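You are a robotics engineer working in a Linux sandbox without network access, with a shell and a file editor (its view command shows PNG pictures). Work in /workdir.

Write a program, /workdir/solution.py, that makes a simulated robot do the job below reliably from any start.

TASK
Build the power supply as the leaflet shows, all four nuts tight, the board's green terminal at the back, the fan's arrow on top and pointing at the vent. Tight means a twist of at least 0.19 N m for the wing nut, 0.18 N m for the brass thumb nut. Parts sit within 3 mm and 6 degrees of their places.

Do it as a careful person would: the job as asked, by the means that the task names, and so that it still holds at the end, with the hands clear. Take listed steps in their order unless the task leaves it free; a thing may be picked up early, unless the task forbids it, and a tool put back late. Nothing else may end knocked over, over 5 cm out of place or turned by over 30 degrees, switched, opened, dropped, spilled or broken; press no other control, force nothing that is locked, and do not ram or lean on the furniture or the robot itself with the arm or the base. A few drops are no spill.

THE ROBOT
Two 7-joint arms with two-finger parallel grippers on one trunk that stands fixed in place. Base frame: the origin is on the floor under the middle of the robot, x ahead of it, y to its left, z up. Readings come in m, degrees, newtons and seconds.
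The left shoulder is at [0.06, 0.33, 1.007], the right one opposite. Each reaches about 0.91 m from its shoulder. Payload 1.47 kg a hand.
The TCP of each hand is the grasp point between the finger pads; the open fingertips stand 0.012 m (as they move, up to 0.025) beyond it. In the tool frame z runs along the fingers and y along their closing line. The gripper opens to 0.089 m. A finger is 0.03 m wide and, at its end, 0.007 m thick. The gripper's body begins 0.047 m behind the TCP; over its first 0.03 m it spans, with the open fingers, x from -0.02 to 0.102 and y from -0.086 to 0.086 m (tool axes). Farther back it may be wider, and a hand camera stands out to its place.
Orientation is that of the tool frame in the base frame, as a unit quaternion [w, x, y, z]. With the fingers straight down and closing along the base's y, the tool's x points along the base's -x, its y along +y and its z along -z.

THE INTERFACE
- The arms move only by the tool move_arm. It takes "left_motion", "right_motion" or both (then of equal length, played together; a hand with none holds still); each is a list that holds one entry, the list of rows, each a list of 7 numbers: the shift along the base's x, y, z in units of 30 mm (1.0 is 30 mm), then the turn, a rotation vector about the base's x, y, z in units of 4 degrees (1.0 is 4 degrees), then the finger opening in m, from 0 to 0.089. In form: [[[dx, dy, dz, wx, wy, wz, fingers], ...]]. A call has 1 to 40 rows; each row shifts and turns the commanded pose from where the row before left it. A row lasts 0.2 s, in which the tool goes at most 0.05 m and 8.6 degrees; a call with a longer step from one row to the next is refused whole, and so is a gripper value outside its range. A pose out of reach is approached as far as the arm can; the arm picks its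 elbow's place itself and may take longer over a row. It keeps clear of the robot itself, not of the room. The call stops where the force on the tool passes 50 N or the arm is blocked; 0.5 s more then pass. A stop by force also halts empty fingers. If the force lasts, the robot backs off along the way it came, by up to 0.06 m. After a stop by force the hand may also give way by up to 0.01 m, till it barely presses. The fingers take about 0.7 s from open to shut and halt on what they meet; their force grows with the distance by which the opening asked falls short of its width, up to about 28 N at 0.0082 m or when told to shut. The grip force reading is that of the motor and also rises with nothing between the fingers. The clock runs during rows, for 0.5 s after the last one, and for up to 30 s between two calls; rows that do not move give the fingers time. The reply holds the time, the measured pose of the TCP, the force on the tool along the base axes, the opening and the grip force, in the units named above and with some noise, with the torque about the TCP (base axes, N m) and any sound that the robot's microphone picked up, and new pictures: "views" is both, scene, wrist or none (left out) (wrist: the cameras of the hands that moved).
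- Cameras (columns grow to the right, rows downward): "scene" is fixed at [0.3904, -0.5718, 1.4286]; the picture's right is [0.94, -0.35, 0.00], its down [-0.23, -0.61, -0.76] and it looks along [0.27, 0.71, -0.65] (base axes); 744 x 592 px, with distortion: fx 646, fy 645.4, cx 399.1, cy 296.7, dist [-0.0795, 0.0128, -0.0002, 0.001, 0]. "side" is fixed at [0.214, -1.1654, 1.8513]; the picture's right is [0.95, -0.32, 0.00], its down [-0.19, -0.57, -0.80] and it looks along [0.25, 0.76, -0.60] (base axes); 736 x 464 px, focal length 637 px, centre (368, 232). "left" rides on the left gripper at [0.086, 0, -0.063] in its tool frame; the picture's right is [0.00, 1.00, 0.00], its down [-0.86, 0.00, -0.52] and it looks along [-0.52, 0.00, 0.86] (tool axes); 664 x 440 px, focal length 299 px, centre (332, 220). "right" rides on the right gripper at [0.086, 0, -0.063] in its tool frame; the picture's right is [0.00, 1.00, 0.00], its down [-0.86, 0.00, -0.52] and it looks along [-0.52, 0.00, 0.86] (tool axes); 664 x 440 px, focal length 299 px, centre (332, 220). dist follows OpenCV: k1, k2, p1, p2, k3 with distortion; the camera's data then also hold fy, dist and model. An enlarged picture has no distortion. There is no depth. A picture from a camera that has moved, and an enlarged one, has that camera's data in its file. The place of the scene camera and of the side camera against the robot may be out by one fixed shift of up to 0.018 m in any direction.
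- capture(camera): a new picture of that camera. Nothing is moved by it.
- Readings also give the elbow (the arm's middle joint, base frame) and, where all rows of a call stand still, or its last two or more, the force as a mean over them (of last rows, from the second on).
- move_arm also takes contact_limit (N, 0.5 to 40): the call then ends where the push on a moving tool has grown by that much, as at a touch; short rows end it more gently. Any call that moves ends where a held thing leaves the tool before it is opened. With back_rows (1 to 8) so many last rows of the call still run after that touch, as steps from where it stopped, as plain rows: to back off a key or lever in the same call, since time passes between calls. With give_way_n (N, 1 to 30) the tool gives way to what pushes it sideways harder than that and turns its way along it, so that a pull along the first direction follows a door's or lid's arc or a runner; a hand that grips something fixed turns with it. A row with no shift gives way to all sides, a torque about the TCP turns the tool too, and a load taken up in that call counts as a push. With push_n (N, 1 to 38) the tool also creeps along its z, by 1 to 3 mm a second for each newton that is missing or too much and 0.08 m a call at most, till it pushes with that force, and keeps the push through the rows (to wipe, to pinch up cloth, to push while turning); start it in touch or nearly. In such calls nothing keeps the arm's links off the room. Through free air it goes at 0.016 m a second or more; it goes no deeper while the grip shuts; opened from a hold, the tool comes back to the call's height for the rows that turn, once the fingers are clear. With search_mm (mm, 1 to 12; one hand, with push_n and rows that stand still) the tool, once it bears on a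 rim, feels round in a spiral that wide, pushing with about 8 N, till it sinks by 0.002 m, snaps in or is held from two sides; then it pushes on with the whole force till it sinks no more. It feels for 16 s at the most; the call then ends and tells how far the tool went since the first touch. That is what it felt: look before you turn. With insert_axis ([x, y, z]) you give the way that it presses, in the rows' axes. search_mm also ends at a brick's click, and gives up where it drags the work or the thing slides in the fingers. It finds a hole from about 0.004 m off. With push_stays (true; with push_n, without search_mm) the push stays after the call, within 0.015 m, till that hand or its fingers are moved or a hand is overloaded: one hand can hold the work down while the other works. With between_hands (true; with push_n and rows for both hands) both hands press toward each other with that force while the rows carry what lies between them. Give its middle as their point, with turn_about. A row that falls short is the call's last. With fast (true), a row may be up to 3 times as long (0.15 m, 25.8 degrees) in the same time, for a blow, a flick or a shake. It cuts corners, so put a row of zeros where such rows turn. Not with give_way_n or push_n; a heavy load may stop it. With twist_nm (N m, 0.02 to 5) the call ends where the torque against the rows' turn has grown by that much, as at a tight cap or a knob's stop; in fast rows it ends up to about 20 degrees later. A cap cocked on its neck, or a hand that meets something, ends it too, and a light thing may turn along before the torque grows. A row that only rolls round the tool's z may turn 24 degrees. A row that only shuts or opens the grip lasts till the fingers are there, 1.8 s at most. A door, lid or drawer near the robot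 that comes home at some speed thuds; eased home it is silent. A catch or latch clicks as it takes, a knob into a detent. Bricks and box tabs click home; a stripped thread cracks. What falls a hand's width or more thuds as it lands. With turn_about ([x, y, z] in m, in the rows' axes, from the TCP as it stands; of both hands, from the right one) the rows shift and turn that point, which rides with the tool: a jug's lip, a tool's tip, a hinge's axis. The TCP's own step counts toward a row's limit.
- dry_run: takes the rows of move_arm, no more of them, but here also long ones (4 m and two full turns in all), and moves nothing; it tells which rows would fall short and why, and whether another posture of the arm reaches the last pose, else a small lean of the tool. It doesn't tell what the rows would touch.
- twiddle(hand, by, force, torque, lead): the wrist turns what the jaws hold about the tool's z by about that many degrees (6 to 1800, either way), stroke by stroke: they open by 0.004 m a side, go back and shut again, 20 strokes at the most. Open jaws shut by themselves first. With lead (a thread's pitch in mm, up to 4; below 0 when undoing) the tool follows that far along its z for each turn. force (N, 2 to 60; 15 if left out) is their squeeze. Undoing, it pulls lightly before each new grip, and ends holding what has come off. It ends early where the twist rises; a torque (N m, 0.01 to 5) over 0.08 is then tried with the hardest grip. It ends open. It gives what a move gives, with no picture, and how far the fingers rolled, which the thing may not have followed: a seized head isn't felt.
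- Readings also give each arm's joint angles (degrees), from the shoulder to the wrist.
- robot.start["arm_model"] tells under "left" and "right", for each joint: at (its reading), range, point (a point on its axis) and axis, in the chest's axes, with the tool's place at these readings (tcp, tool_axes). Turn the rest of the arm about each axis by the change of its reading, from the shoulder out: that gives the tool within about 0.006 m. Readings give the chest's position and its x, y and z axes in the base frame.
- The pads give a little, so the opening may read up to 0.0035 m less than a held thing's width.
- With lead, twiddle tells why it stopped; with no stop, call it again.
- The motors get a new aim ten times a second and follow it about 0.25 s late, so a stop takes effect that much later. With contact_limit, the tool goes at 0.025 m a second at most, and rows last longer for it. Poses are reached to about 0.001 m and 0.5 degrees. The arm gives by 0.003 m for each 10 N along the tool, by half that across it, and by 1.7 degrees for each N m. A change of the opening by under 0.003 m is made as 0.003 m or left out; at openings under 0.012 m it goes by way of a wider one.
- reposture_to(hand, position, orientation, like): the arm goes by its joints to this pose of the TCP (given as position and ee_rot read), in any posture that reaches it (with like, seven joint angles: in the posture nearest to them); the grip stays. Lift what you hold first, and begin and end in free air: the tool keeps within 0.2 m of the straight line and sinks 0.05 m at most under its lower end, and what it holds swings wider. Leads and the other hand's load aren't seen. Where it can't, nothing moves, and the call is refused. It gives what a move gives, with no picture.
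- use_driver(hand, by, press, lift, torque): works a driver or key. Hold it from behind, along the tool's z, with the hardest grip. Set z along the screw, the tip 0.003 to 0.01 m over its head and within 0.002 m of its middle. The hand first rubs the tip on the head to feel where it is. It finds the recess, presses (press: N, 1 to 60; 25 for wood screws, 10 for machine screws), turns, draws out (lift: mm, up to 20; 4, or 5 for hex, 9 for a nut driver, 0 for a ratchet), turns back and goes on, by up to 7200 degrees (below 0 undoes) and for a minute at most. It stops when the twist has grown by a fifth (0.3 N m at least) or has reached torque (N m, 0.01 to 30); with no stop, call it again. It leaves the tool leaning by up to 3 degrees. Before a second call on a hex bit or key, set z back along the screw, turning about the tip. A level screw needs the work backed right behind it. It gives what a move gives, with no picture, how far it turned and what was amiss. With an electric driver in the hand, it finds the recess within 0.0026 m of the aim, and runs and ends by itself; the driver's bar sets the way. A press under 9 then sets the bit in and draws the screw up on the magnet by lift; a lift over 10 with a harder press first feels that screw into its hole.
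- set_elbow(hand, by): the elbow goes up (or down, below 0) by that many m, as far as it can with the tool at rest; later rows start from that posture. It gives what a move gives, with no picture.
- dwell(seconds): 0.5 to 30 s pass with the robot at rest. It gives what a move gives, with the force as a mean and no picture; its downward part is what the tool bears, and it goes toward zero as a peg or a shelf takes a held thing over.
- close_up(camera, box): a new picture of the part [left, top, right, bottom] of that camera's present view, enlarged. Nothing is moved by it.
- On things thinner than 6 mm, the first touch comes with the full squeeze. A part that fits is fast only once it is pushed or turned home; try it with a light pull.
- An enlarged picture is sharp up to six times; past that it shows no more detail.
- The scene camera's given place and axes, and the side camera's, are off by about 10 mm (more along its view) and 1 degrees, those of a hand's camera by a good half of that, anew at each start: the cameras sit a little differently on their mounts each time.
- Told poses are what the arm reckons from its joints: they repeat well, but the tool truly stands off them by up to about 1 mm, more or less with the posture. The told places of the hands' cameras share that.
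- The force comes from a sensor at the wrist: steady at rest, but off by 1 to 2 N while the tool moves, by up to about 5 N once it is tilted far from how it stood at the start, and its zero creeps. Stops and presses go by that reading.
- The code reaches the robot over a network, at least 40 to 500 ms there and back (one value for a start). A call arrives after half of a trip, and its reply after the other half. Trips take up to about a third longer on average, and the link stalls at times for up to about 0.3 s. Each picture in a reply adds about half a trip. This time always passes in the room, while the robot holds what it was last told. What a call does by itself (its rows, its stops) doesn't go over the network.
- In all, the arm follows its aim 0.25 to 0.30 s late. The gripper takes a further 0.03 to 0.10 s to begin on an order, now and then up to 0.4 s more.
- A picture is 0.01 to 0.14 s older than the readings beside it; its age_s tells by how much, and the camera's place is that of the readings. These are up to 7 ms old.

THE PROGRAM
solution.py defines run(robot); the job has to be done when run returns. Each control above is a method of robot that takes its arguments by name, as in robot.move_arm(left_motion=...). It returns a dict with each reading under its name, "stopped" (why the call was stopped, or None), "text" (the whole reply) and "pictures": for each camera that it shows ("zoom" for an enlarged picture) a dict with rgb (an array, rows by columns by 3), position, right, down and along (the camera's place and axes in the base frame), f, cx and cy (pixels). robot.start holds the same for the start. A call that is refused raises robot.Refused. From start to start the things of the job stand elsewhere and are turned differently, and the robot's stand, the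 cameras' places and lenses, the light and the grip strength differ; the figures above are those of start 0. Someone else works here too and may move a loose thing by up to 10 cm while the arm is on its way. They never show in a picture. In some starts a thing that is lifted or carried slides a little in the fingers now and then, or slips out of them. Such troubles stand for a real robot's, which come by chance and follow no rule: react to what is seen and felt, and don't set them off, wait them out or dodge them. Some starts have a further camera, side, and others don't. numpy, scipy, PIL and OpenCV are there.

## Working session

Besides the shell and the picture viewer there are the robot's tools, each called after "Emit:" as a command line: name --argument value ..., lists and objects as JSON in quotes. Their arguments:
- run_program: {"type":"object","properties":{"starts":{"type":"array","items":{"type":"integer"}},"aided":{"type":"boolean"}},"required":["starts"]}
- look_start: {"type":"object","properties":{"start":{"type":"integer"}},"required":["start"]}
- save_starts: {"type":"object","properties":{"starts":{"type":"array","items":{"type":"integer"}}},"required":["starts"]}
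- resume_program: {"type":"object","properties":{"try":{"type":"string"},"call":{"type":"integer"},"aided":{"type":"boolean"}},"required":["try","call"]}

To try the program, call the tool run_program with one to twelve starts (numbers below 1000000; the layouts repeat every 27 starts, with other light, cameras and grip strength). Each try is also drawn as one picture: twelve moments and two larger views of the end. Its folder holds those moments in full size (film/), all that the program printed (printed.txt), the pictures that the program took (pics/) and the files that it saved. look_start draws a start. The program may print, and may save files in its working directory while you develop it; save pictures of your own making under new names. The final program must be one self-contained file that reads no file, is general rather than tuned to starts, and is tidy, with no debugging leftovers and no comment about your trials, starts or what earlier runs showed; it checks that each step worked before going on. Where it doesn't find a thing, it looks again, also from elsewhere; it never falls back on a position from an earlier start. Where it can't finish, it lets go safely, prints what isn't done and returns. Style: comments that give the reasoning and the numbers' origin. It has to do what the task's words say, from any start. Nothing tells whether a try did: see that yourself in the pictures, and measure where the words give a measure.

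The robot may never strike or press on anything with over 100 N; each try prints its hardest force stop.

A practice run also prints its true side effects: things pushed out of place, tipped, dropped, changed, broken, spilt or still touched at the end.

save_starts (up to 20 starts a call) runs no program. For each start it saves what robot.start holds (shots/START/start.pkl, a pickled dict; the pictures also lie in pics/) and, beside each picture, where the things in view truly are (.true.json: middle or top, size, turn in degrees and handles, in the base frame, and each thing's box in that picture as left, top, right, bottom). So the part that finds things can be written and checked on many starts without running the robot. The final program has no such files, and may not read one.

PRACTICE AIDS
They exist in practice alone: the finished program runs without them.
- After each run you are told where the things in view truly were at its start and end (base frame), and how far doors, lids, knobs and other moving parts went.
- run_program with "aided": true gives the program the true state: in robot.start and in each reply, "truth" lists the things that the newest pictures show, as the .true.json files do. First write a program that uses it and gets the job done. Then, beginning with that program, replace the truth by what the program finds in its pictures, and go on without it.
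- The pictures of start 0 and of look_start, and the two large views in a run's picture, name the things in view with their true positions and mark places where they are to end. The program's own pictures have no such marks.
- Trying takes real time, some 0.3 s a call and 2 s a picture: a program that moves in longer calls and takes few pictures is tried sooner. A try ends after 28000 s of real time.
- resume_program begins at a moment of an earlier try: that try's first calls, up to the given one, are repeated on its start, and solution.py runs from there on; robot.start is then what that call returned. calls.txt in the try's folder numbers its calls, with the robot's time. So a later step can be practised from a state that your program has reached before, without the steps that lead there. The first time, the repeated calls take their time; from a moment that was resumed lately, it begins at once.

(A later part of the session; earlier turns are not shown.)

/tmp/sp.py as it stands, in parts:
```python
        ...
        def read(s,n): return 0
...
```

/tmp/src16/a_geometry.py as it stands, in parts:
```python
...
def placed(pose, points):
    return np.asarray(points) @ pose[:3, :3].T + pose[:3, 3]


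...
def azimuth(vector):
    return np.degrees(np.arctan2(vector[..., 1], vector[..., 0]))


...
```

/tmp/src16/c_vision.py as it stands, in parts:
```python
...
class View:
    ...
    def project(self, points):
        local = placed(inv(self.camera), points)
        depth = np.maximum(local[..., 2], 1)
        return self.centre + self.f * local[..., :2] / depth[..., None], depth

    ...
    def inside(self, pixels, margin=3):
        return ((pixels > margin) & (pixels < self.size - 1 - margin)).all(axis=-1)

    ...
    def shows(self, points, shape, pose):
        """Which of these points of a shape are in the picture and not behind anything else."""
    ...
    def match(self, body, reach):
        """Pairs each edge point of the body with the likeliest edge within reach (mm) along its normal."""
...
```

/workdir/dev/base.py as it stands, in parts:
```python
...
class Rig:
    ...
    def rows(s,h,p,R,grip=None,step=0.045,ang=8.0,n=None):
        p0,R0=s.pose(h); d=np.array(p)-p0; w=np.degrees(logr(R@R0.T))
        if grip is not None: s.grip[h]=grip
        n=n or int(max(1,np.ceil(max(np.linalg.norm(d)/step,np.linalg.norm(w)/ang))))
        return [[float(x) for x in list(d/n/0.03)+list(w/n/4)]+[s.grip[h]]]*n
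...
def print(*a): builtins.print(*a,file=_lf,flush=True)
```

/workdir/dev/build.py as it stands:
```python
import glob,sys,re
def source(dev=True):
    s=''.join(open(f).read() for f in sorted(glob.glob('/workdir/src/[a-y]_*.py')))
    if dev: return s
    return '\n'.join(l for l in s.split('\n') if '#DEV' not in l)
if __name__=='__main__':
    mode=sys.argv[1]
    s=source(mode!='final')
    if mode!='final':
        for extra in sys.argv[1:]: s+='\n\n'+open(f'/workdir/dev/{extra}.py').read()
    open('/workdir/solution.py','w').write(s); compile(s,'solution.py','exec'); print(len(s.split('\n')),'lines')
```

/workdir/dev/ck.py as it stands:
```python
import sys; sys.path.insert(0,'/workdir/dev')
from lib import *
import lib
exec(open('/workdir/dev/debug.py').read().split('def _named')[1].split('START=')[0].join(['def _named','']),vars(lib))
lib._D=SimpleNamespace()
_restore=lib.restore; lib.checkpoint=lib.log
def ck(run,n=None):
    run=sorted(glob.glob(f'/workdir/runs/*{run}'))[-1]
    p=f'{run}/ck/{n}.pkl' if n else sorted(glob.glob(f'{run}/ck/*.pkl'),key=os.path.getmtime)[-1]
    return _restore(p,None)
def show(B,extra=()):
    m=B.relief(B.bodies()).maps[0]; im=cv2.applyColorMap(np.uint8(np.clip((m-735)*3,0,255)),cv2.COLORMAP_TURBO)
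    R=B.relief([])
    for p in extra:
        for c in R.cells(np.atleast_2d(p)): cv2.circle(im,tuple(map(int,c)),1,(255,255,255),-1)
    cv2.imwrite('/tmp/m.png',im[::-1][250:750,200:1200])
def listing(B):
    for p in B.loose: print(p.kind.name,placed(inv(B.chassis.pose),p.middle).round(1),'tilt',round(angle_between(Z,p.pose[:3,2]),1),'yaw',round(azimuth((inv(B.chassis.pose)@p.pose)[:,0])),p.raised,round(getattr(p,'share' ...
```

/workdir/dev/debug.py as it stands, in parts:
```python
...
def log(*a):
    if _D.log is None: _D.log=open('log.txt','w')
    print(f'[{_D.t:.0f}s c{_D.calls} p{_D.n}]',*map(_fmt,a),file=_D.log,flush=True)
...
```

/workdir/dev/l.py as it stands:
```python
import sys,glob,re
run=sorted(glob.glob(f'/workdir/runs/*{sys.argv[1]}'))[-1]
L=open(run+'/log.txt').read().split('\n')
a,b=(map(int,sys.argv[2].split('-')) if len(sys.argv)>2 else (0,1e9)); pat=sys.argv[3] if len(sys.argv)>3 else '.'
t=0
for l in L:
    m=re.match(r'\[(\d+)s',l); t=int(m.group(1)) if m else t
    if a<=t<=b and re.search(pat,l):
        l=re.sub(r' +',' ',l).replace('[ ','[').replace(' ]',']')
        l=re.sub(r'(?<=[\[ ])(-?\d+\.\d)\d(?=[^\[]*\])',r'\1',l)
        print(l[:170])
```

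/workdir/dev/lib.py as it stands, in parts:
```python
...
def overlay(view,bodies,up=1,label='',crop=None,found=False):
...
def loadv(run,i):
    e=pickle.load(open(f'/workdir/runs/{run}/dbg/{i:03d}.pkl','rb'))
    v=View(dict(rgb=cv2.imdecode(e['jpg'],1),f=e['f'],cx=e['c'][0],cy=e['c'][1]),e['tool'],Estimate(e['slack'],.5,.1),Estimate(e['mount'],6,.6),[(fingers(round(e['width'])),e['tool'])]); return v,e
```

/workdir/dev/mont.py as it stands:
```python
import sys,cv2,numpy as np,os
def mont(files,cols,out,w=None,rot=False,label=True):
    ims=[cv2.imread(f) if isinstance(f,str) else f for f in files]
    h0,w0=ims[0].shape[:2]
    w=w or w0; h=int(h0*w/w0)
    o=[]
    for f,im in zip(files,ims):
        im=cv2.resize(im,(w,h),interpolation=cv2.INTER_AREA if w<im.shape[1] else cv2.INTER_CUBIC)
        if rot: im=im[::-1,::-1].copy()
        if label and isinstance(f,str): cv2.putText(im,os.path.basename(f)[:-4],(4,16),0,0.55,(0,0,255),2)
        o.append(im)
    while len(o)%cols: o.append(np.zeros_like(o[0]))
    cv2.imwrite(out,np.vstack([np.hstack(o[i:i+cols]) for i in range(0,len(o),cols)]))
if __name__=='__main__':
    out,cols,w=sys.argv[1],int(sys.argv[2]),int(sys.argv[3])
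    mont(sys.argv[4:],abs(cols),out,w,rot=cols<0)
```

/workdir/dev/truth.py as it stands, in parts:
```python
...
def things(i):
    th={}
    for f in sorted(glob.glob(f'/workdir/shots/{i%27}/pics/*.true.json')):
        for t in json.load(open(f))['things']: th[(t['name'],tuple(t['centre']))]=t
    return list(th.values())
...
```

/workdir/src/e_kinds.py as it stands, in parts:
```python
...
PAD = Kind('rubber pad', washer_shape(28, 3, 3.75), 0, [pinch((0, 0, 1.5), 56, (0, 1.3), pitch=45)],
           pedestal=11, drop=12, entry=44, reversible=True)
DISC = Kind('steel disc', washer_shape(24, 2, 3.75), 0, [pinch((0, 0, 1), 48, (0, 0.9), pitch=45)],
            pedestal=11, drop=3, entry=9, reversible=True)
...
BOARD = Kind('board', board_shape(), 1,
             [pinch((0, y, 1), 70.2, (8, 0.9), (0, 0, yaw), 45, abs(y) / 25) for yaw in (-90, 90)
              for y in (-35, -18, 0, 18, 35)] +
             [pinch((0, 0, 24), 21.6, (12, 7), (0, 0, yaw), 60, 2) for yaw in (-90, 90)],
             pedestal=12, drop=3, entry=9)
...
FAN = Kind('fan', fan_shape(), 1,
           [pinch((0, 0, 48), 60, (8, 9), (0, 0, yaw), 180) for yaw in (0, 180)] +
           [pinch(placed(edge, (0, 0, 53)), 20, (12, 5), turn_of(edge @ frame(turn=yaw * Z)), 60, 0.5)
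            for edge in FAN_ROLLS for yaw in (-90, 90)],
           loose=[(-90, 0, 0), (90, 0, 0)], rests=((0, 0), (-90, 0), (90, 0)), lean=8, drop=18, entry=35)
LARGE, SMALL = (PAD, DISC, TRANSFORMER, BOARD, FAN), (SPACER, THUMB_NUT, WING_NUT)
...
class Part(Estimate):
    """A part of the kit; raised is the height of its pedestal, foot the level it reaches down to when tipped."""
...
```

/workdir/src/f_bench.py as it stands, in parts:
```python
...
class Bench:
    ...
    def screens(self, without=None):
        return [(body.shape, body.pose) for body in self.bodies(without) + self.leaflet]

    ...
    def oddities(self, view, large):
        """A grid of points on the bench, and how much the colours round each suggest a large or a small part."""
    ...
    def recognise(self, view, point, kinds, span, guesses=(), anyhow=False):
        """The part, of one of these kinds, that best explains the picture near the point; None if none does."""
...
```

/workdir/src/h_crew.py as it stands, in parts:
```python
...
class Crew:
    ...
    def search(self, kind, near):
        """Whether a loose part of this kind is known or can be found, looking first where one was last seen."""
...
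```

```bash
cd /workdir; grep -h SURVEY runs/017_*/log.txt | sed -E 's/0\.//g; s/.*SURVEY//' ; python - <<'E'
import glob,re,cv2,numpy as np
ims=[]
for r in sorted(glob.glob('/workdir/runs/017_*')):
    L=open(r+'/log.txt').read().split('\n')
    for i,l in enumerate(L):
        if 'not where it was' in l:
            t=int(l[1:].split('s')[0])
            if r.endswith('152') and t>670 or r.endswith('156') and t>270: continue
            p=int(re.search(r' p(\d+)\]',L[i-1]).group(1)); print(r[-3:],re.sub(' +',' ',L[i-1])[:110])
            im=cv2.resize(cv2.imread(f'{r}/dbg/{p:03d}.jpg'),(320,212),interpolation=cv2.INTER_AREA); cv2.putText(im,r[-3:],(5,205),0,.6,(0,255,255),2); ims.append(im)
ims+=[ims[0]*0]*(-len(ims)%5)
cv2.imwrite('/tmp/m.png',np.vstack([np.hstack(ims[k:k+5]) for k in range(0,len(ims),5)]))
E
```

```text
 (boa94 boa94 fan95 rub86 rub92 spa66 spa97 spa99 spa99 spa99 ste80 ste92 thu58 thu88 tra64 tra71 win76 win83)
 (boa93 fan88 rub83 rub94 spa96 spa98 spa99 ste77 ste94 thu84 thu90 tra67 tra78 win66 win89)
 (boa93 boa93 fan94 rub85 rub93 spa62 spa80 spa94 spa99 spa99 ste79 ste94 thu83 thu92 tra75 tra84 tra93 win60 win64)
 (boa95 fan96 rub87 rub93 spa99 spa99 spa99 spa1.00 ste85 ste95 thu78 thu80 tra70 tra77 win66 win85)
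 (boa92 fan94 rub81 rub92 spa57 spa60 spa86 spa97 spa97 spa97 ste77 ste91 thu64 thu85 thu85 tra79 tra94 win61 win79)
 (boa95 fan95 rub90 rub94 spa95 spa99 spa99 spa1.00 ste84 ste96 thu77 thu85 tra74 tra84 win66 win90)
 (boa94 rub86 rub90 spa66 spa75 spa99 spa99 spa99 ste82 ste93 thu56 thu80 tra51 tra76 tra86 win71 win75)
 (boa95 fan90 rub91 rub93 spa96 spa98 spa99 spa99 ste82 ste93 thu80 thu88 tra77 tra83 win72 win82)
 (boa95 fan95 rub94 rub95 spa52 spa83 spa99 spa99 spa99 ste82 ste92 thu76 thu81 tra71 tra81 win63 win64)
 (boa94 fan94 fan97 rub86 rub91 spa99 spa99 spa1.00 spa1.00 ste85 ste94 thu87 thu90 tra62 tra85 win82 win87)
 (boa92 fan96 rub86 rub91 spa98 spa99 spa99 spa99 ste78 ste95 thu85 thu88 tra83 tra89 win72)
 (boa94 fan95 rub91 rub91 spa91 spa92 spa99 spa1.00 ste81 ste95 thu85 thu88 tra80 tra82 win62 win87)
136 [289s c158 p58] examine False spacer 0.38 -12.88 [ 101.47 -197.16 -0.63] tilt 95.24 0 
138 [416s c218 p97] examine False thumb nut 0.21 -18.00 [99.93 52.99 13.29] tilt 71.46 0 
138 [431s c224 p98] examine False spacer 0.00 -0.00 [153.11 13.27 7.26] tilt 90.00 0 
138 [1527s c882 p157] examine False wing nut 0.01 -37.47 [ -73.49 -127.87 5.53] tilt 126.57 0 
142 [1016s c649 p97] examine False transformer 0.01 -94.88 [-215.71 59.06 22.08] tilt 55.32 0 
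142 [1146s c737 p110] examine False wing nut 0.30 -9.17 [ 155.77 -145.3 9.59] tilt 116.07 0 
145 [1303s c728 p93] examine False wing nut 0.30 -13.29 [ -48.67 -198.9 -4.28] tilt 139.12 0 
148 [246s c113 p54] examine False spacer 0.41 2.41 [312.94 94.04 0.47] tilt 102.85 0 
148 [250s c115 p55] examine False spacer 0.55 13.22 [384.13 94.02 0.86] tilt 71.68 0 
152 [332s c151 p60] examine False spacer 0.23 -7.99 [ 136.7 -210.83 -12.13] tilt 79.39 0 
152 [343s c155 p61] examine False spacer 0.40 2.16 [ 238.13 -212.97 -10.8 ] tilt 62.36 0 
156 [195s c89 p49] examine False spacer 0.35 -4.27 [108.91 -16.38 12.28] tilt 137.77 0 
156 [264s c127 p54] examine False fan 0.42 9.33 [297.09 83.48 21.86] tilt 87.36 0 
```

View /tmp/m.png

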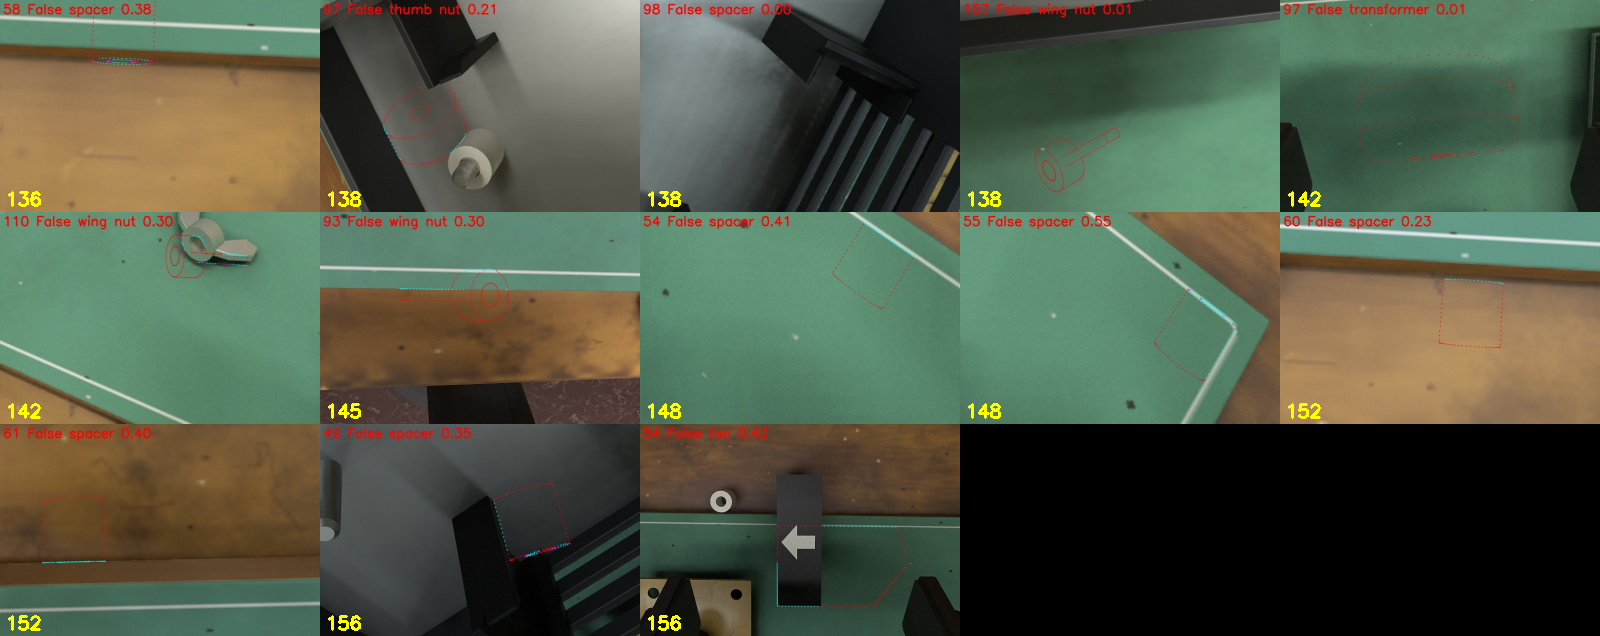

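```bash
cd /workdir; cat src/c_vision.py; sed -n 30,60p dev/lib.py | grep -A12 "def loadv"
```

```text
# ---------------------------------------------------------------------------
# Vision: shapes are laid over the pictures and moved until their edges agree.
# ---------------------------------------------------------------------------

# The hand camera in its tool frame, from the robot's description.
CAMERA_MOUNT = np.array([[0, -0.8562, -0.5166, 86], [1, 0, 0, 0], [0, -0.5166, 0.8562, -63], [0, 0, 0, 1]])


class Estimate:
    """A pose to be fitted, with the spread (mm, degrees; along the outer axes) of what is known beforehand."""

    def __init__(self, pose, shift, turn, shape=None):
        self.pose, self.prior, self.shape = pose.copy(), pose.copy(), shape
        self.spread = np.r_[np.broadcast_to(shift, 3), np.broadcast_to(turn, 3)]

    def stiffness(self):
        weighted = np.kron(np.eye(2), self.pose[:3, :3]) / self.spread[:, None]
        return weighted.T @ weighted


class View:
    """A hand camera's picture. The camera stands at tool @ slack @ mount."""

    def __init__(self, picture, tool, slack, mount, screens):
        self.rgb, self.f = picture['rgb'], picture['f']
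        # Pixel centres lie half a pixel inside the picture's edges.
        self.centre = np.array([picture['cx'], picture['cy']]) - 0.5
        self.size = np.array(self.rgb.shape[1::-1])
        self.tool, self.slack, self.mount, self.screens = tool, slack, mount, screens
        # Brass on wood differs in colour more than in shade, and dim pictures have weak edges: boost both.
        grey = self.rgb.mean(-1, keepdims=True, dtype=np.float32)
        self.vivid = (grey + 1.8 * (self.rgb - grey)) * np.float32(np.clip(110 / (np.median(grey) + 1), 1, 2))
        self.levels = {}

    @property
    def camera(self):
        return self.tool @ self.slack.pose @ self.mount.pose

    def project(self, points):
        local = placed(inv(self.camera), points)
        depth = np.maximum(local[..., 2], 1)
        return self.centre + self.f * local[..., :2] / depth[..., None], depth

    def on_level(self, pixels, z):
        """Where the rays through these pixels meet the level plane at that height."""
        camera = self.camera
        rays = (np.asarray(pixels) - self.centre) / self.f @ camera[:3, :2].T + camera[:3, 2]
        return camera[:3, 3] + rays * (z - camera[2, 3]) / rays[..., 2:]

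    def inside(self, pixels, margin=3):
        return ((pixels > margin) & (pixels < self.size - 1 - margin)).all(axis=-1)

    def blurred(self, stride):
        octave = int(np.log2(max(stride, 1)) + 0.5)
        if octave not in self.levels:
            self.levels[octave] = cv2.GaussianBlur(self.vivid, (0, 0), 0.7 * 2 ** octave)
        return self.levels[octave]

    def riding(self):
        """The same view in the tool frame, for things that move with the hand."""
        view = copy.copy(self)
        view.tool, view.slack, view.screens = np.eye(4), Estimate(np.eye(4), 0, 0), [(self.screens[0][0], np.eye(4))]
        return view

    def shows(self, points, shape, pose):
        """Which of these points of a shape are in the picture and not behind anything else."""
        world, eye = placed(pose, points), self.camera[:3, 3]
        pixels, depth = self.project(world)
        keep = self.inside(pixels) & (depth > 20)
        for screen, screen_pose in self.screens:
            if screen is not shape or norm(screen_pose[:3, 3] - pose[:3, 3]) > shape.radius:
                into = inv(screen_pose)
                enters, leaves = screen.crossings(placed(into, world[keep]), placed(into, eye), 0.7)
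                keep[keep] = ~(np.maximum(enters, 0) < leaves).any(axis=1)
        return keep

    def contour(self, shape, pose):
        """The shape's edge points that are in sight, with what is needed to compare them with the picture."""
        index, outline = shape.contour(placed(inv(pose), self.camera[:3, 3]))
        keep = self.shows(shape.points[index], shape, pose)
        index, outline = index[keep], outline[keep]
        world = placed(pose, shape.points[index])
        pixels, depth = self.project(world)
        along = self.project(world + shape.strides[index] @ pose[:3, :3].T)[0] - pixels
        outward = self.project(world + (shape.left + shape.right)[index] @ pose[:3, :3].T)[0] - pixels
        length = norm(along, axis=1) + 1e-9
        normals = along[:, ::-1] * (1, -1) / length[:, None]
        normals[(normals * outward).sum(1) < 0] *= -1
        # An edge between two faces of one colour may not show, so it counts less than the outline.
        return SimpleNamespace(points=shape.points[index], pixels=pixels, normals=normals, scale=depth / self.f,
                               black=shape.on_black[index], weights=length * depth / self.f * (0.5 + 0.5 * outline))

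    def match(self, body, reach):
        """Pairs each edge point of the body with the likeliest edge within reach (mm) along its normal."""
        edge = self.contour(body.shape, body.pose)
        count = len(edge.points)
        if count < 5:
            return None
        edge.reach = max(reach / np.median(edge.scale), 1.5)
        stride = max(1.0, edge.reach / 6)
        half = int(np.ceil(edge.reach / stride)) + 2
        steps = np.arange(-half, half + 1) * stride
        across = edge.normals[:, None, None] * steps[:, None]
        along = (edge.normals[:, ::-1] * (1, -1))[:, None, None] * (np.arange(-1, 2) * stride)[:, None, None]
        grid = (edge.pixels[:, None, None] + across + along).astype(np.float32).reshape(count, -1, 2)
        patch = cv2.remap(self.blurred(stride), grid, None, cv2.INTER_LINEAR, borderMode=cv2.BORDER_REPLICATE)
        patch = patch.reshape(count, 3, -1, 3)
        change = (patch[:, :, 2:] - patch[:, :, :-2]).mean(1)
        rise = norm(change, axis=-1) * ((change.sum(-1) > 0) | ~edge.black[:, None])
        drift = norm(patch[:, 2, 2:-2] - patch[:, 0, 2:-2], axis=-1)
        before, peak, after = rise[:, :-2], rise[:, 1:-1], rise[:, 2:]
        # Grain gives steps of a few grey levels; a true edge is stronger and runs along the model's.
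        clarity = np.clip((peak - 1.5 * drift - 4) / 12, 0, 1) * (peak >= before) * (peak >= after)
        merit = clarity * peak ** 0.4 * np.exp(-(steps[2:-2] / edge.reach) ** 2)
        best = np.arange(count), merit.argmax(axis=1)
        between = (before - after)[best] / np.minimum(2 * (before + after - 2 * peak)[best], -1e-3)
        edge.offsets = steps[2:-2][best[1]] + np.clip(between, -0.5, 0.5) * stride
        edge.found = edge.pixels + edge.normals * edge.offsets[:, None]
        edge.clarity = clarity[best]
        return edge


def fit(unknowns, sightings, reaches=(3, 1.5, 0.8, 0.4)):
    """Moves the unknown estimates till the edges of each (body, view) agree: robust Gauss-Newton."""
    for reach in reaches:
        matches = [(body, view, match) for body, view in sightings if (match := view.match(body, reach))]
        for _ in range(3):
            stiffness = block_diag(*(e.stiffness() for e in unknowns))
            strays = [inv(e.pose) @ e.prior for e in unknowns]
            pull = stiffness @ np.concatenate([np.r_[s[:3, 3], turn_of(s)] for s in strays])
            for body, view, match in matches:
                world = placed(body.pose, match.points)
                pixels, depth = view.project(world)
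                normals = match.normals
                misses = ((match.found - pixels) * normals).sum(1)
                # The direction in space, per pixel, in which each point must move to cross its edge.
                slopes = np.c_[normals, -((pixels - view.centre) * normals).sum(1) / view.f]
                slopes = slopes @ view.camera[:3, :3].T * (view.f / depth)[:, None]
                frames = {body: (body.pose, 1), view.mount: (view.camera, -1),
                          view.slack: (view.tool @ view.slack.pose, -1)}
                jacobian = np.zeros((len(world), len(unknowns), 6))
                for i, unknown in enumerate(unknowns):
                    if unknown in frames:
                        pose, sign = frames[unknown]
                        twists = np.radians(np.cross(world - pose[:3, 3], slopes))
                        jacobian[:, i] = sign * np.c_[slopes @ pose[:3, :3], twists @ pose[:3, :3]]
                jacobian = jacobian.reshape(len(world), -1)
                # Edges are good to 0.4 px and the model to 0.15 mm; errors stay alike over some 5 mm of edge.
                variance = 0.4 ** 2 + (0.15 / match.scale) ** 2
                weights = match.clarity * match.weights / 5 / variance
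                weights = weights / (1 + (3 * misses / match.reach) ** 2)
                stiffness += jacobian.T @ (jacobian * weights[:, None])
                pull += jacobian.T @ (misses * weights)
            for unknown, step in zip(unknowns, np.linalg.solve(stiffness, pull).reshape(-1, 6)):
                unknown.pose = unknown.pose @ frame(step[:3], step[3:])


def agreement(body, views):
    """The share of the body's edges in sight that the pictures confirm, and the length in sight (mm)."""
    confirmed = total = 0.0
    for view in views:
        if match := view.match(body, 0.6):
            near = np.exp(-(match.offsets / match.reach) ** 2)
            confirmed += match.weights @ (match.clarity * near)
            total += match.weights.sum()
    return confirmed / (total + 1e-6), total


def slide(shape, poses, view, span):
    """Slides each pose level by up to span, to where the picture's edges run most like its own; best first."""
    middle = placed(poses[0], shape.middle)
    pixel, depth = view.project(middle)
    # Coarse cells forgive the few degrees between one trial pose and the next.
    cell = max(1.0, min(shape.radius / 12, 4) * view.f / depth)
    scope, body = (int(1.3 * size * view.f / depth / cell) + 2 for size in (span, shape.radius))
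    half = scope + body
    warp = np.c_[np.eye(2) * cell, pixel - half * cell]
    small = cv2.warpAffine(view.blurred(cell), warp, (2 * half + 1,) * 2, borderMode=cv2.BORDER_REPLICATE,
                           flags=cv2.INTER_LINEAR | cv2.WARP_INVERSE_MAP)
    # Squaring a gradient drops its sign, so that the three colours can be summed.
    field = (((cv2.Sobel(small, -1, 1, 0) + 1j * cv2.Sobel(small, -1, 0, 1)) / 4) ** 2).sum(-1)
    strength = np.sqrt(abs(field))
    # An edge counts where it is clear, and little beside a stronger one.
    strength = np.clip((strength - 4) / 14, 0, 1) * (strength / cv2.dilate(strength + 1e-6, np.ones((3, 3))))
    directions = np.arange(12)[:, None, None] * np.pi / 6
    responses = strength * np.maximum(np.cos(np.angle(field) - directions), 0) ** 2
    windows = np.lib.stride_tricks.sliding_window_view(np.float32(responses), (2 * scope + 1,) * 2, axis=(1, 2))
    beyond = norm(np.mgrid[-scope:scope + 1, -scope:scope + 1], axis=0) > scope
    results = []
    for pose in poses:
        edge = view.contour(shape, pose)
        if len(edge.points) < 10:
            continue
        own = placed(pose, shape.middle)
        cells = np.clip(np.round((edge.pixels - view.project(own)[0]) / cell).astype(int) + body, 0, 2 * body)
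        direction = np.round(azimuth(edge.normals) / 15).astype(int) % 12
        score = np.tensordot(np.float32(edge.weights), windows[direction, cells[:, 1], cells[:, 0]] - 0.2, 1)
        _, best, _, where = cv2.minMaxLoc(score - 1e4 * beyond)
        moved = view.on_level(pixel + (np.array(where) - scope) * cell, own[2])
        results.append((best, frame(moved - own) @ pose))
    return sorted(results, key=lambda result: -result[0])


def calibrate(views, chassis=None):
    """Fits a camera's mount to the open fingers, which ride with it, and to the chassis, which stays."""
    mount, own = views[0].mount, [view.riding() for view in views]
    hand = Estimate(np.eye(4), 0, 0, fingers(OPEN, links=False))
    for view in own:
        view.screens = []
    sightings = [(hand, view) for view in own]
    if chassis is None:
        # The mount can be further off than an edge can be followed, so start from all round.
        trials = []
        for shift in itertools.product((-12, -4, 4, 12), (-12, -4, 4, 12), (-20, -10, 0, 10, 20)):
            mount.pose = CAMERA_MOUNT @ frame(shift)
            fit([mount], sightings, (5, 2.5, 1))
            trials.append((agreement(hand, own)[0], mount.pose))
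        mount.pose = max(trials, key=lambda trial: trial[0])[1]
    else:
        sightings += [(chassis, view) for view in views]
        fit([mount, chassis, *{view.slack: 0 for view in views}], sightings, (4, 2, 1, 0.5))
    return agreement(hand, own)[0]
```

```bash
cd /workdir; grep -A10 "def loadv" dev/lib.py; grep -B1 -A14 "def fan_shape" src/b_models.py; cat > /tmp/a.py <<'E'
import sys; sys.path.insert(0,'/workdir/dev')
from ck import *
f=ck('017_start156'); B=f.bench; listing(B)
fan=[p for p in B.loose if p.kind is FAN][0]; B.loose.remove(fan)
v,e=loadv('017_start156',54); v.screens+=B.screens()
g=Part(FAN,fan.pose,fan.spread[:3],fan.spread[3:],0,fan.foot); print(fan.spread,fan.foot)
ims=[overlay(v,[g])]
B.recognise(v,fan.middle,[FAN],15,[g])
for t in B.last_trials: print(t is g,t.share,t.evidence,t.middle-fan.middle,v.shows(t.shape.points,t.shape,t.pose).mean())
ims.append(overlay(v,B.last_trials[:1])); cv2.imwrite('/tmp/m.png',np.hstack(ims))
E
python /tmp/a.py
```

```text
def loadv(run,i):
    e=pickle.load(open(f'/workdir/runs/{run}/dbg/{i:03d}.pkl','rb'))
    v=View(dict(rgb=cv2.imdecode(e['jpg'],1),f=e['f'],cx=e['c'][0],cy=e['c'][1]),e['tool'],Estimate(e['slack'],.5,.1),Estimate(e['mount'],6,.6),[(fingers(round(e['width'])),e['tool'])]); return v,e

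def fan_shape():
    arrow = [(8, 0), (0.8, 8.4), (0.8, 3.2), (-7.3, 3.2), (-7.3, -3.2), (0.8, -3.2), (0.8, -8.4)]
    label = np.roll(ring(11.5, 10, (0, 30)), 1, axis=1)
    return Shape(black=[box((-10, 10), (-30, 30), (0, 60))],
                 outlines=[(np.c_[arrow, np.full(7, 60)], Z), (label, X)], step=2)


CHASSIS = chassis_shape()
MAT = box((-400, 400), (-200, 110), (MAT_Z - FLOOR_Z,))
TRAY = box((-145, 145), (-80, 80), (0,))
# The leaflet is an A3 sheet that leans back by 30 degrees; its origin is the middle of its foot.
LEAFLET = Shape([placed(frame(turn=(-30, 0, 0)), box((-210, 210), (0, 1), (0, 297)))], step=6)


def fingertip(opening):
transformer [-249.4   60.9    9.1] tilt 1.1 yaw 76 0 0.81
steel disc [-216.3  -41.3    5. ] tilt 0.8 yaw 79 11 0.92
rubber pad [-215.7 -131.1    5.7] tilt 0.3 yaw 78 11 0.95
steel disc [-316.5  -41.4    5.9] tilt 2.7 yaw 73 11 0.82
wing nut [-148.  -161.5    0. ] tilt 90.8 yaw -92 0 0.63
wing nut [ -98.1 -192.8    0. ] tilt 89.9 yaw 171 0 0.64
rubber pad [-316.5 -131.9    5.6] tilt 0.1 yaw 82 11 0.94
transformer [-419.5   64.7    3.5] tilt 16.2 yaw 78 0 0.71
thumb nut [  44.4 -141.1   -0.5] tilt 0.4 yaw 99 0 0.81
board [214.6  15.9  20.3] tilt 0.4 yaw 0 12 0.95
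thumb nut [ 164.5 -111.6   -0.6] tilt 0.2 yaw 77 0 0.76
spacer [ 239.1 -167.5   -0.5] tilt 0.3 yaw 71 0 0.99
spacer [ 360.5 -232.3  -12.7] tilt 0.1 yaw 71 0 0.99
fan [279.1 106.   22.1] tilt 0.2 yaw -179 0 0.95
spacer [228.9 117.9 -13.1] tilt 0.0 yaw 85 0 0.83
[ 4.   4.   0.5  0.7  0.7 15. ] None
False 0.6084473928434269 52.98616244710616 [ 0.43  0.95 -0.14] 1.0
False 0.6066550805955043 52.636947741306 [ 0.45  0.93 -0.11] 1.0
True 0.5977329685617485 50.78784555297135 [ 0.56  0.95 -0.01] 1.0
False 0.4726827844289761 27.203362633717898 [ 0.45  0.94 -0.07] 1.0
False 0.4721318647137934 27.048751347242767 [ 0.42  0.93 -0.12] 1.0
```

View /tmp/m.png

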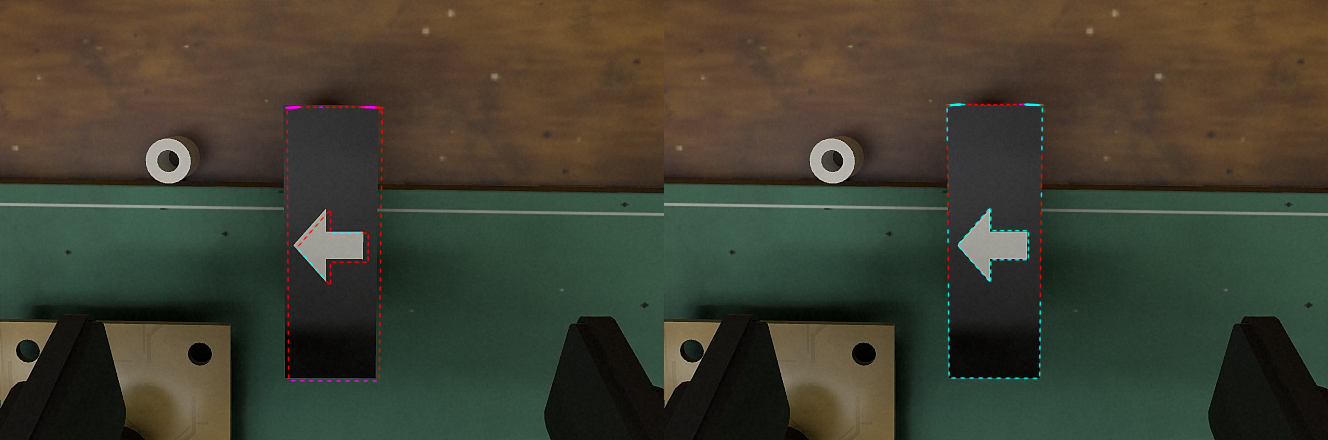

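```bash
cd /workdir; cat > dev/tphantom.py <<'E'
import sys; sys.path.insert(0,'/workdir/dev')
from lib import *
import re
K={k.name:k for k in LARGE+SMALL}; rows=[]
for r in sorted(glob.glob('/workdir/runs/01[67]_*')):
    run=os.path.basename(r)
    for l in open(r+'/log.txt'):
        m=re.match(r'\[(\d+)s c\d+ p(\d+)\] examine True ([a-z ]+) ([\d.]+) ([\d.]+) .* tilt (\S+) \d+ (TRUE\[(.*)\])?',l)
        if not m or not m[7]: continue
        d=norm(np.array(m[8].split(),float)); k=K[m[3]]
        if k in (PAD,DISC,BOARD) and d<5: continue
        v,e=loadv(run,int(m[2])); P=Part(k,e['bodies'][0][1]); M=v.match(P,0.6)
        q=M.clarity*np.exp(-(M.offsets/M.reach)**2); a=np.radians(azimuth(M.normals))
        out=[]
        for pw in (2,4):
            w=M.weights*np.cos(a-np.radians(np.arange(0,180,15))[:,None])**pw
            out.append(((w@q)/w.sum(1)).min())
        w=M.weights*(abs(np.sin(a-np.radians(np.arange(0,180,10))[:,None]))>0.3)
        out.append((w@q).min()/k.shape.radius)
        rows.append((k.name,d>6,float(m[4]),float(m[5])/k.shape.radius,*out,float(m[6]),run,int(m[2]),d))
pickle.dump(rows,open('/tmp/ph.pkl','wb'))
for n in K:
    T=[r for r in rows if r[0]==n and not r[1]]; F=[r for r in rows if r[0]==n and r[1]]
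    print(n,len(T),len(F))
    if T: print('  true 0/2/10%',*[np.percentile([r[i] for r in T],[0,2,10]) for i in range(2,7)])
    if F: print('  false 50/85/100',*[np.percentile([r[i] for r in F],[50,85,100]) for i in range(2,7)])
E
python dev/tphantom.py
```

```text
rubber pad 0 5
  false 50/85/100 [0.78 0.79 0.8 ] [2.99 3.05 3.11] [0.76 0.77 0.78] [0.75 0.77 0.78] [4.07 4.12 4.17]
steel disc 0 1
  false 50/85/100 [0.57 0.57 0.57] [2.02 2.02 2.02] [0.48 0.48 0.48] [0.46 0.46 0.46] [3.39 3.39 3.39]
transformer 84 1
  true 0/2/10% [0.62 0.64 0.7 ] [2.21 2.68 3.  ] [0.54 0.6  0.65] [0.5  0.56 0.64] [4.49 4.6  4.73]
  false 50/85/100 [0.51 0.51 0.51] [1.49 1.49 1.49] [0.22 0.22 0.22] [0.22 0.22 0.22] [0.52 0.52 0.52]
board 0 0
fan 114 0
  true 0/2/10% [0.65 0.69 0.76] [1.52 1.95 2.32] [0.52 0.55 0.65] [0.52 0.55 0.64] [0.46 0.92 1.14]
spacer 179 33
  true 0/2/10% [0.8  0.85 0.97] [3.53 3.9  4.71] [0.71 0.78 0.95] [0.68 0.74 0.95] [2.78 3.94 4.54]
  false 50/85/100 [0.66 0.72 0.75] [2.05 2.51 3.33] [0.48 0.5  0.73] [0.48 0.5  0.72] [1.44 2.34 3.54]
thumb nut 122 24
  true 0/2/10% [0.56 0.61 0.67] [1.47 1.84 2.49] [0.41 0.47 0.6 ] [0.4  0.46 0.58] [0.94 1.9  2.94]
  false 50/85/100 [0.59 0.64 0.86] [2.03 2.44 3.05] [0.38 0.54 0.82] [0.35 0.52 0.8 ] [1.04 3.26 4.69]
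wing nut 176 0
  true 0/2/10% [0.59 0.61 0.68] [1.91 2.17 2.6 ] [0.5  0.56 0.62] [0.48 0.52 0.6 ] [2.15 2.37 2.51]
```

```bash
cd /workdir; python dev/l.py 017_start152 60-175 'examine False (fan|trans|board|rubber)' | cut -c1-120; python - <<'E'
import sys; sys.path.insert(0,'/workdir/dev')
from ck import *
for s,name in ((152,'fan'),(138,'spacer'),(160,'wing nut')):
    run=f'017_start{s}'; n=min(int(os.path.basename(p)[:-4]) for p in glob.glob(f'/workdir/runs/{run}/ck/*')); f=ck(run,n); B=f.bench
    import truth
    T=[np.array(t['centre'])*1000 for t in truth.things(s%27) if name in t['name']]
    T=[t for t in T if min(norm(t-p.middle) for p in B.loose)>10]; print(s,[placed(inv(B.pose),t) for t in T])
    ims=[]
    for i in range(60):
        v,e=loadv(run,i)
        if v.f<300 and not e['bodies']:
            px,d=v.project(T[0])
            if v.inside(px):
                g,odd=B.oddities(v,name=='fan'); print(' ',i,px,odd[norm(g[...,:2]-T[0][:2],axis=-1)<15].max().round(2))
                im=v.rgb[...,::-1].copy(); cv2.circle(im,tuple(px.astype(int).tolist()),45,(0,0,255),1); ims.append(cv2.resize(im,(500,331)))
    globals().setdefault('ALL',[]).extend(ims[:2])
ALL+=[ALL[0]*0]*(-len(ALL)%3); cv2.imwrite('/tmp/m.png',np.vstack([np.hstack(ALL[k:k+3]) for k in range(0,len(ALL),3)]))
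E
```

```text
[60s c34 p15] examine False rubber pad 0.41 12.71 [-217.9 -130.5 -6.3] tilt 0.41 0 
[60s c35 p16] examine False fan 0.62 24.37 [-284.4 -249.7 7.5] tilt 84.31 0 
[78s c42 p22] examine False fan 0.48 35.37 [-208. -229.1 0.8] tilt 91.87 0 
[78s c43 p23] examine False fan 0.46 32.00 [-208.0 -229.1 1.0] tilt 91.54 0 
[93s c48 p25] examine False fan 0.38 10.53 [23.8 -205.9 21.8] tilt 3.67 0 
[93s c49 p26] examine False fan 0.35 3.86 [-202.1 -274.2 -9.8] tilt 89.70 0 
[113s c57 p31] examine False fan 0.30 -8.79 [169.5 -225.0 2.1] tilt 89.64 0 
[113s c58 p32] examine False fan 0.27 -14.70 [115.9 -225.1 1.9] tilt 89.99 0 
[152s c75 p43] examine False board 0.46 56.59 [115.5 186.4 9.1] tilt 2.09 12 
[152s c76 p44] examine False fan 0.79 37.47 [336.9 -255.5 3.8] tilt 87.36 0 
[175s c84 p49] examine False board 0.44 31.07 [105.5 169.7 -4.4] tilt 1.17 0 
[175s c85 p50] examine False fan 0.41 7.18 [161.8 126.3 9.4] tilt 80.09 0 
152 []Traceback (most recent call last):
  File "<stdin>", line 12, in <module>
IndexError: list index out of range
```

View /tmp/m.png

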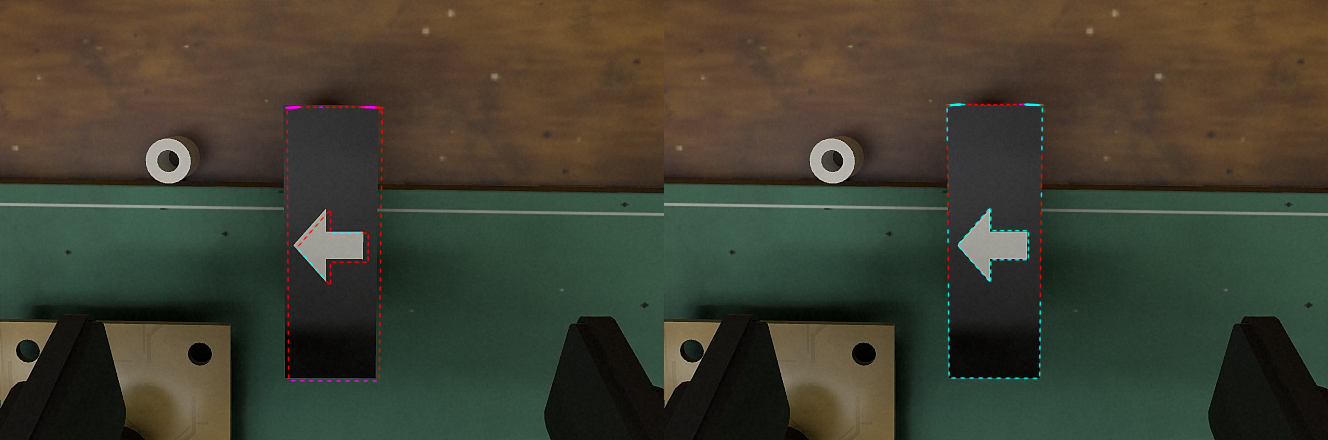

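```bash
cd /workdir; python - <<'E'
import sys; sys.path.insert(0,'/workdir/dev')
from ck import *
ALL=[]
for s,name in ((152,'fan'),(138,'spacer'),(160,'wing nut')):
    run=f'017_start{s}'; n=min(int(os.path.basename(p)[:-4]) for p in glob.glob(f'/workdir/runs/{run}/ck/*')); f=ck(run,n); B=f.bench
    T={tuple(np.round(np.array(t['centre'])*1000)) for i in range(50) for t in loadv(run,i)[1]['truth'] if name in t['name'] and 'centre' in t}
    print(s,[(placed(inv(B.pose),t).round(),min((round(norm(t-p.middle)),p.kind.name) for p in B.loose)) for t in T])
    T=[np.array(t) for t in T if min([99]+[norm(t-p.middle) for p in B.loose if p.kind.name==name])>10]
    ims=[]
    for i in range(56*bool(T)):
        v,e=loadv(run,i)
        if v.f<300 and not e['bodies']:
            px,d=v.project(T[0])
            if v.inside(px):
                g,odd=B.oddities(v,name=='fan'); print(' ',i,px,odd[norm(g[...,:2]-T[0][:2],axis=-1)<15].max().round(2))
                im=v.rgb[...,::-1].copy(); cv2.circle(im,tuple(px.astype(int).tolist()),45,(0,0,255),1); ims.append(cv2.resize(im,(500,331)))
    ALL.extend(ims[:2])
ALL+=[ALL[0]*0]*(-len(ALL)%3); cv2.imwrite('/tmp/m.png',np.vstack([np.hstack(ALL[k:k+3]) for k in range(0,len(ALL),3)]))
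E
```

```text
152 [(array([364.,  60.,  22.]), (6, 'transformer'))]
  29 [567.25   8.34] 0.07
  41 [363.99 152.88] 0.06
  48 [580.96 148.28] 0.02
138 [(array([84., 46., 40.]), (135, 'board')), (array([ 245., -211.,  -13.]), (1, 'spacer')), (array([84., 47.,  7.]), (134, 'board')), (array([84., 45., 40.]), (134, 'board')), (array([ 173., -159.,   -1.]), (1, 'spacer')), (array([ 180., -194.,   -1.]), (36, 'spacer')), (array([-101., -148.,   -1.]), (1, 'spacer'))]
  1 [531.65 170.6 ] 0.02
  24 [506.43  17.61] 0.0
  27 [319.79  17.27] 0.0
  34 [ 74.94 157.69] 0.0
  39 [307.95 150.79] 0.0
  46 [336.04 174.13] 0.0
  54 [394.49  74.64] 0.02
160 [(array([-108., -182.,   -1.]), (2, 'wing nut')), (array([-106., -183.,   -1.]), (1, 'wing nut')), (array([ -44., -190.,   -2.]), (62, 'wing nut'))]
  1 [404.01 401.41] 0.15
  12 [592.91 385.54] 0.28
  15 [577.94 242.76] 0.32
  18 [390.84 242.24] 0.13
  25 [191.8  241.04] 0.06
  38 [172.78 405.81] 0.0
```

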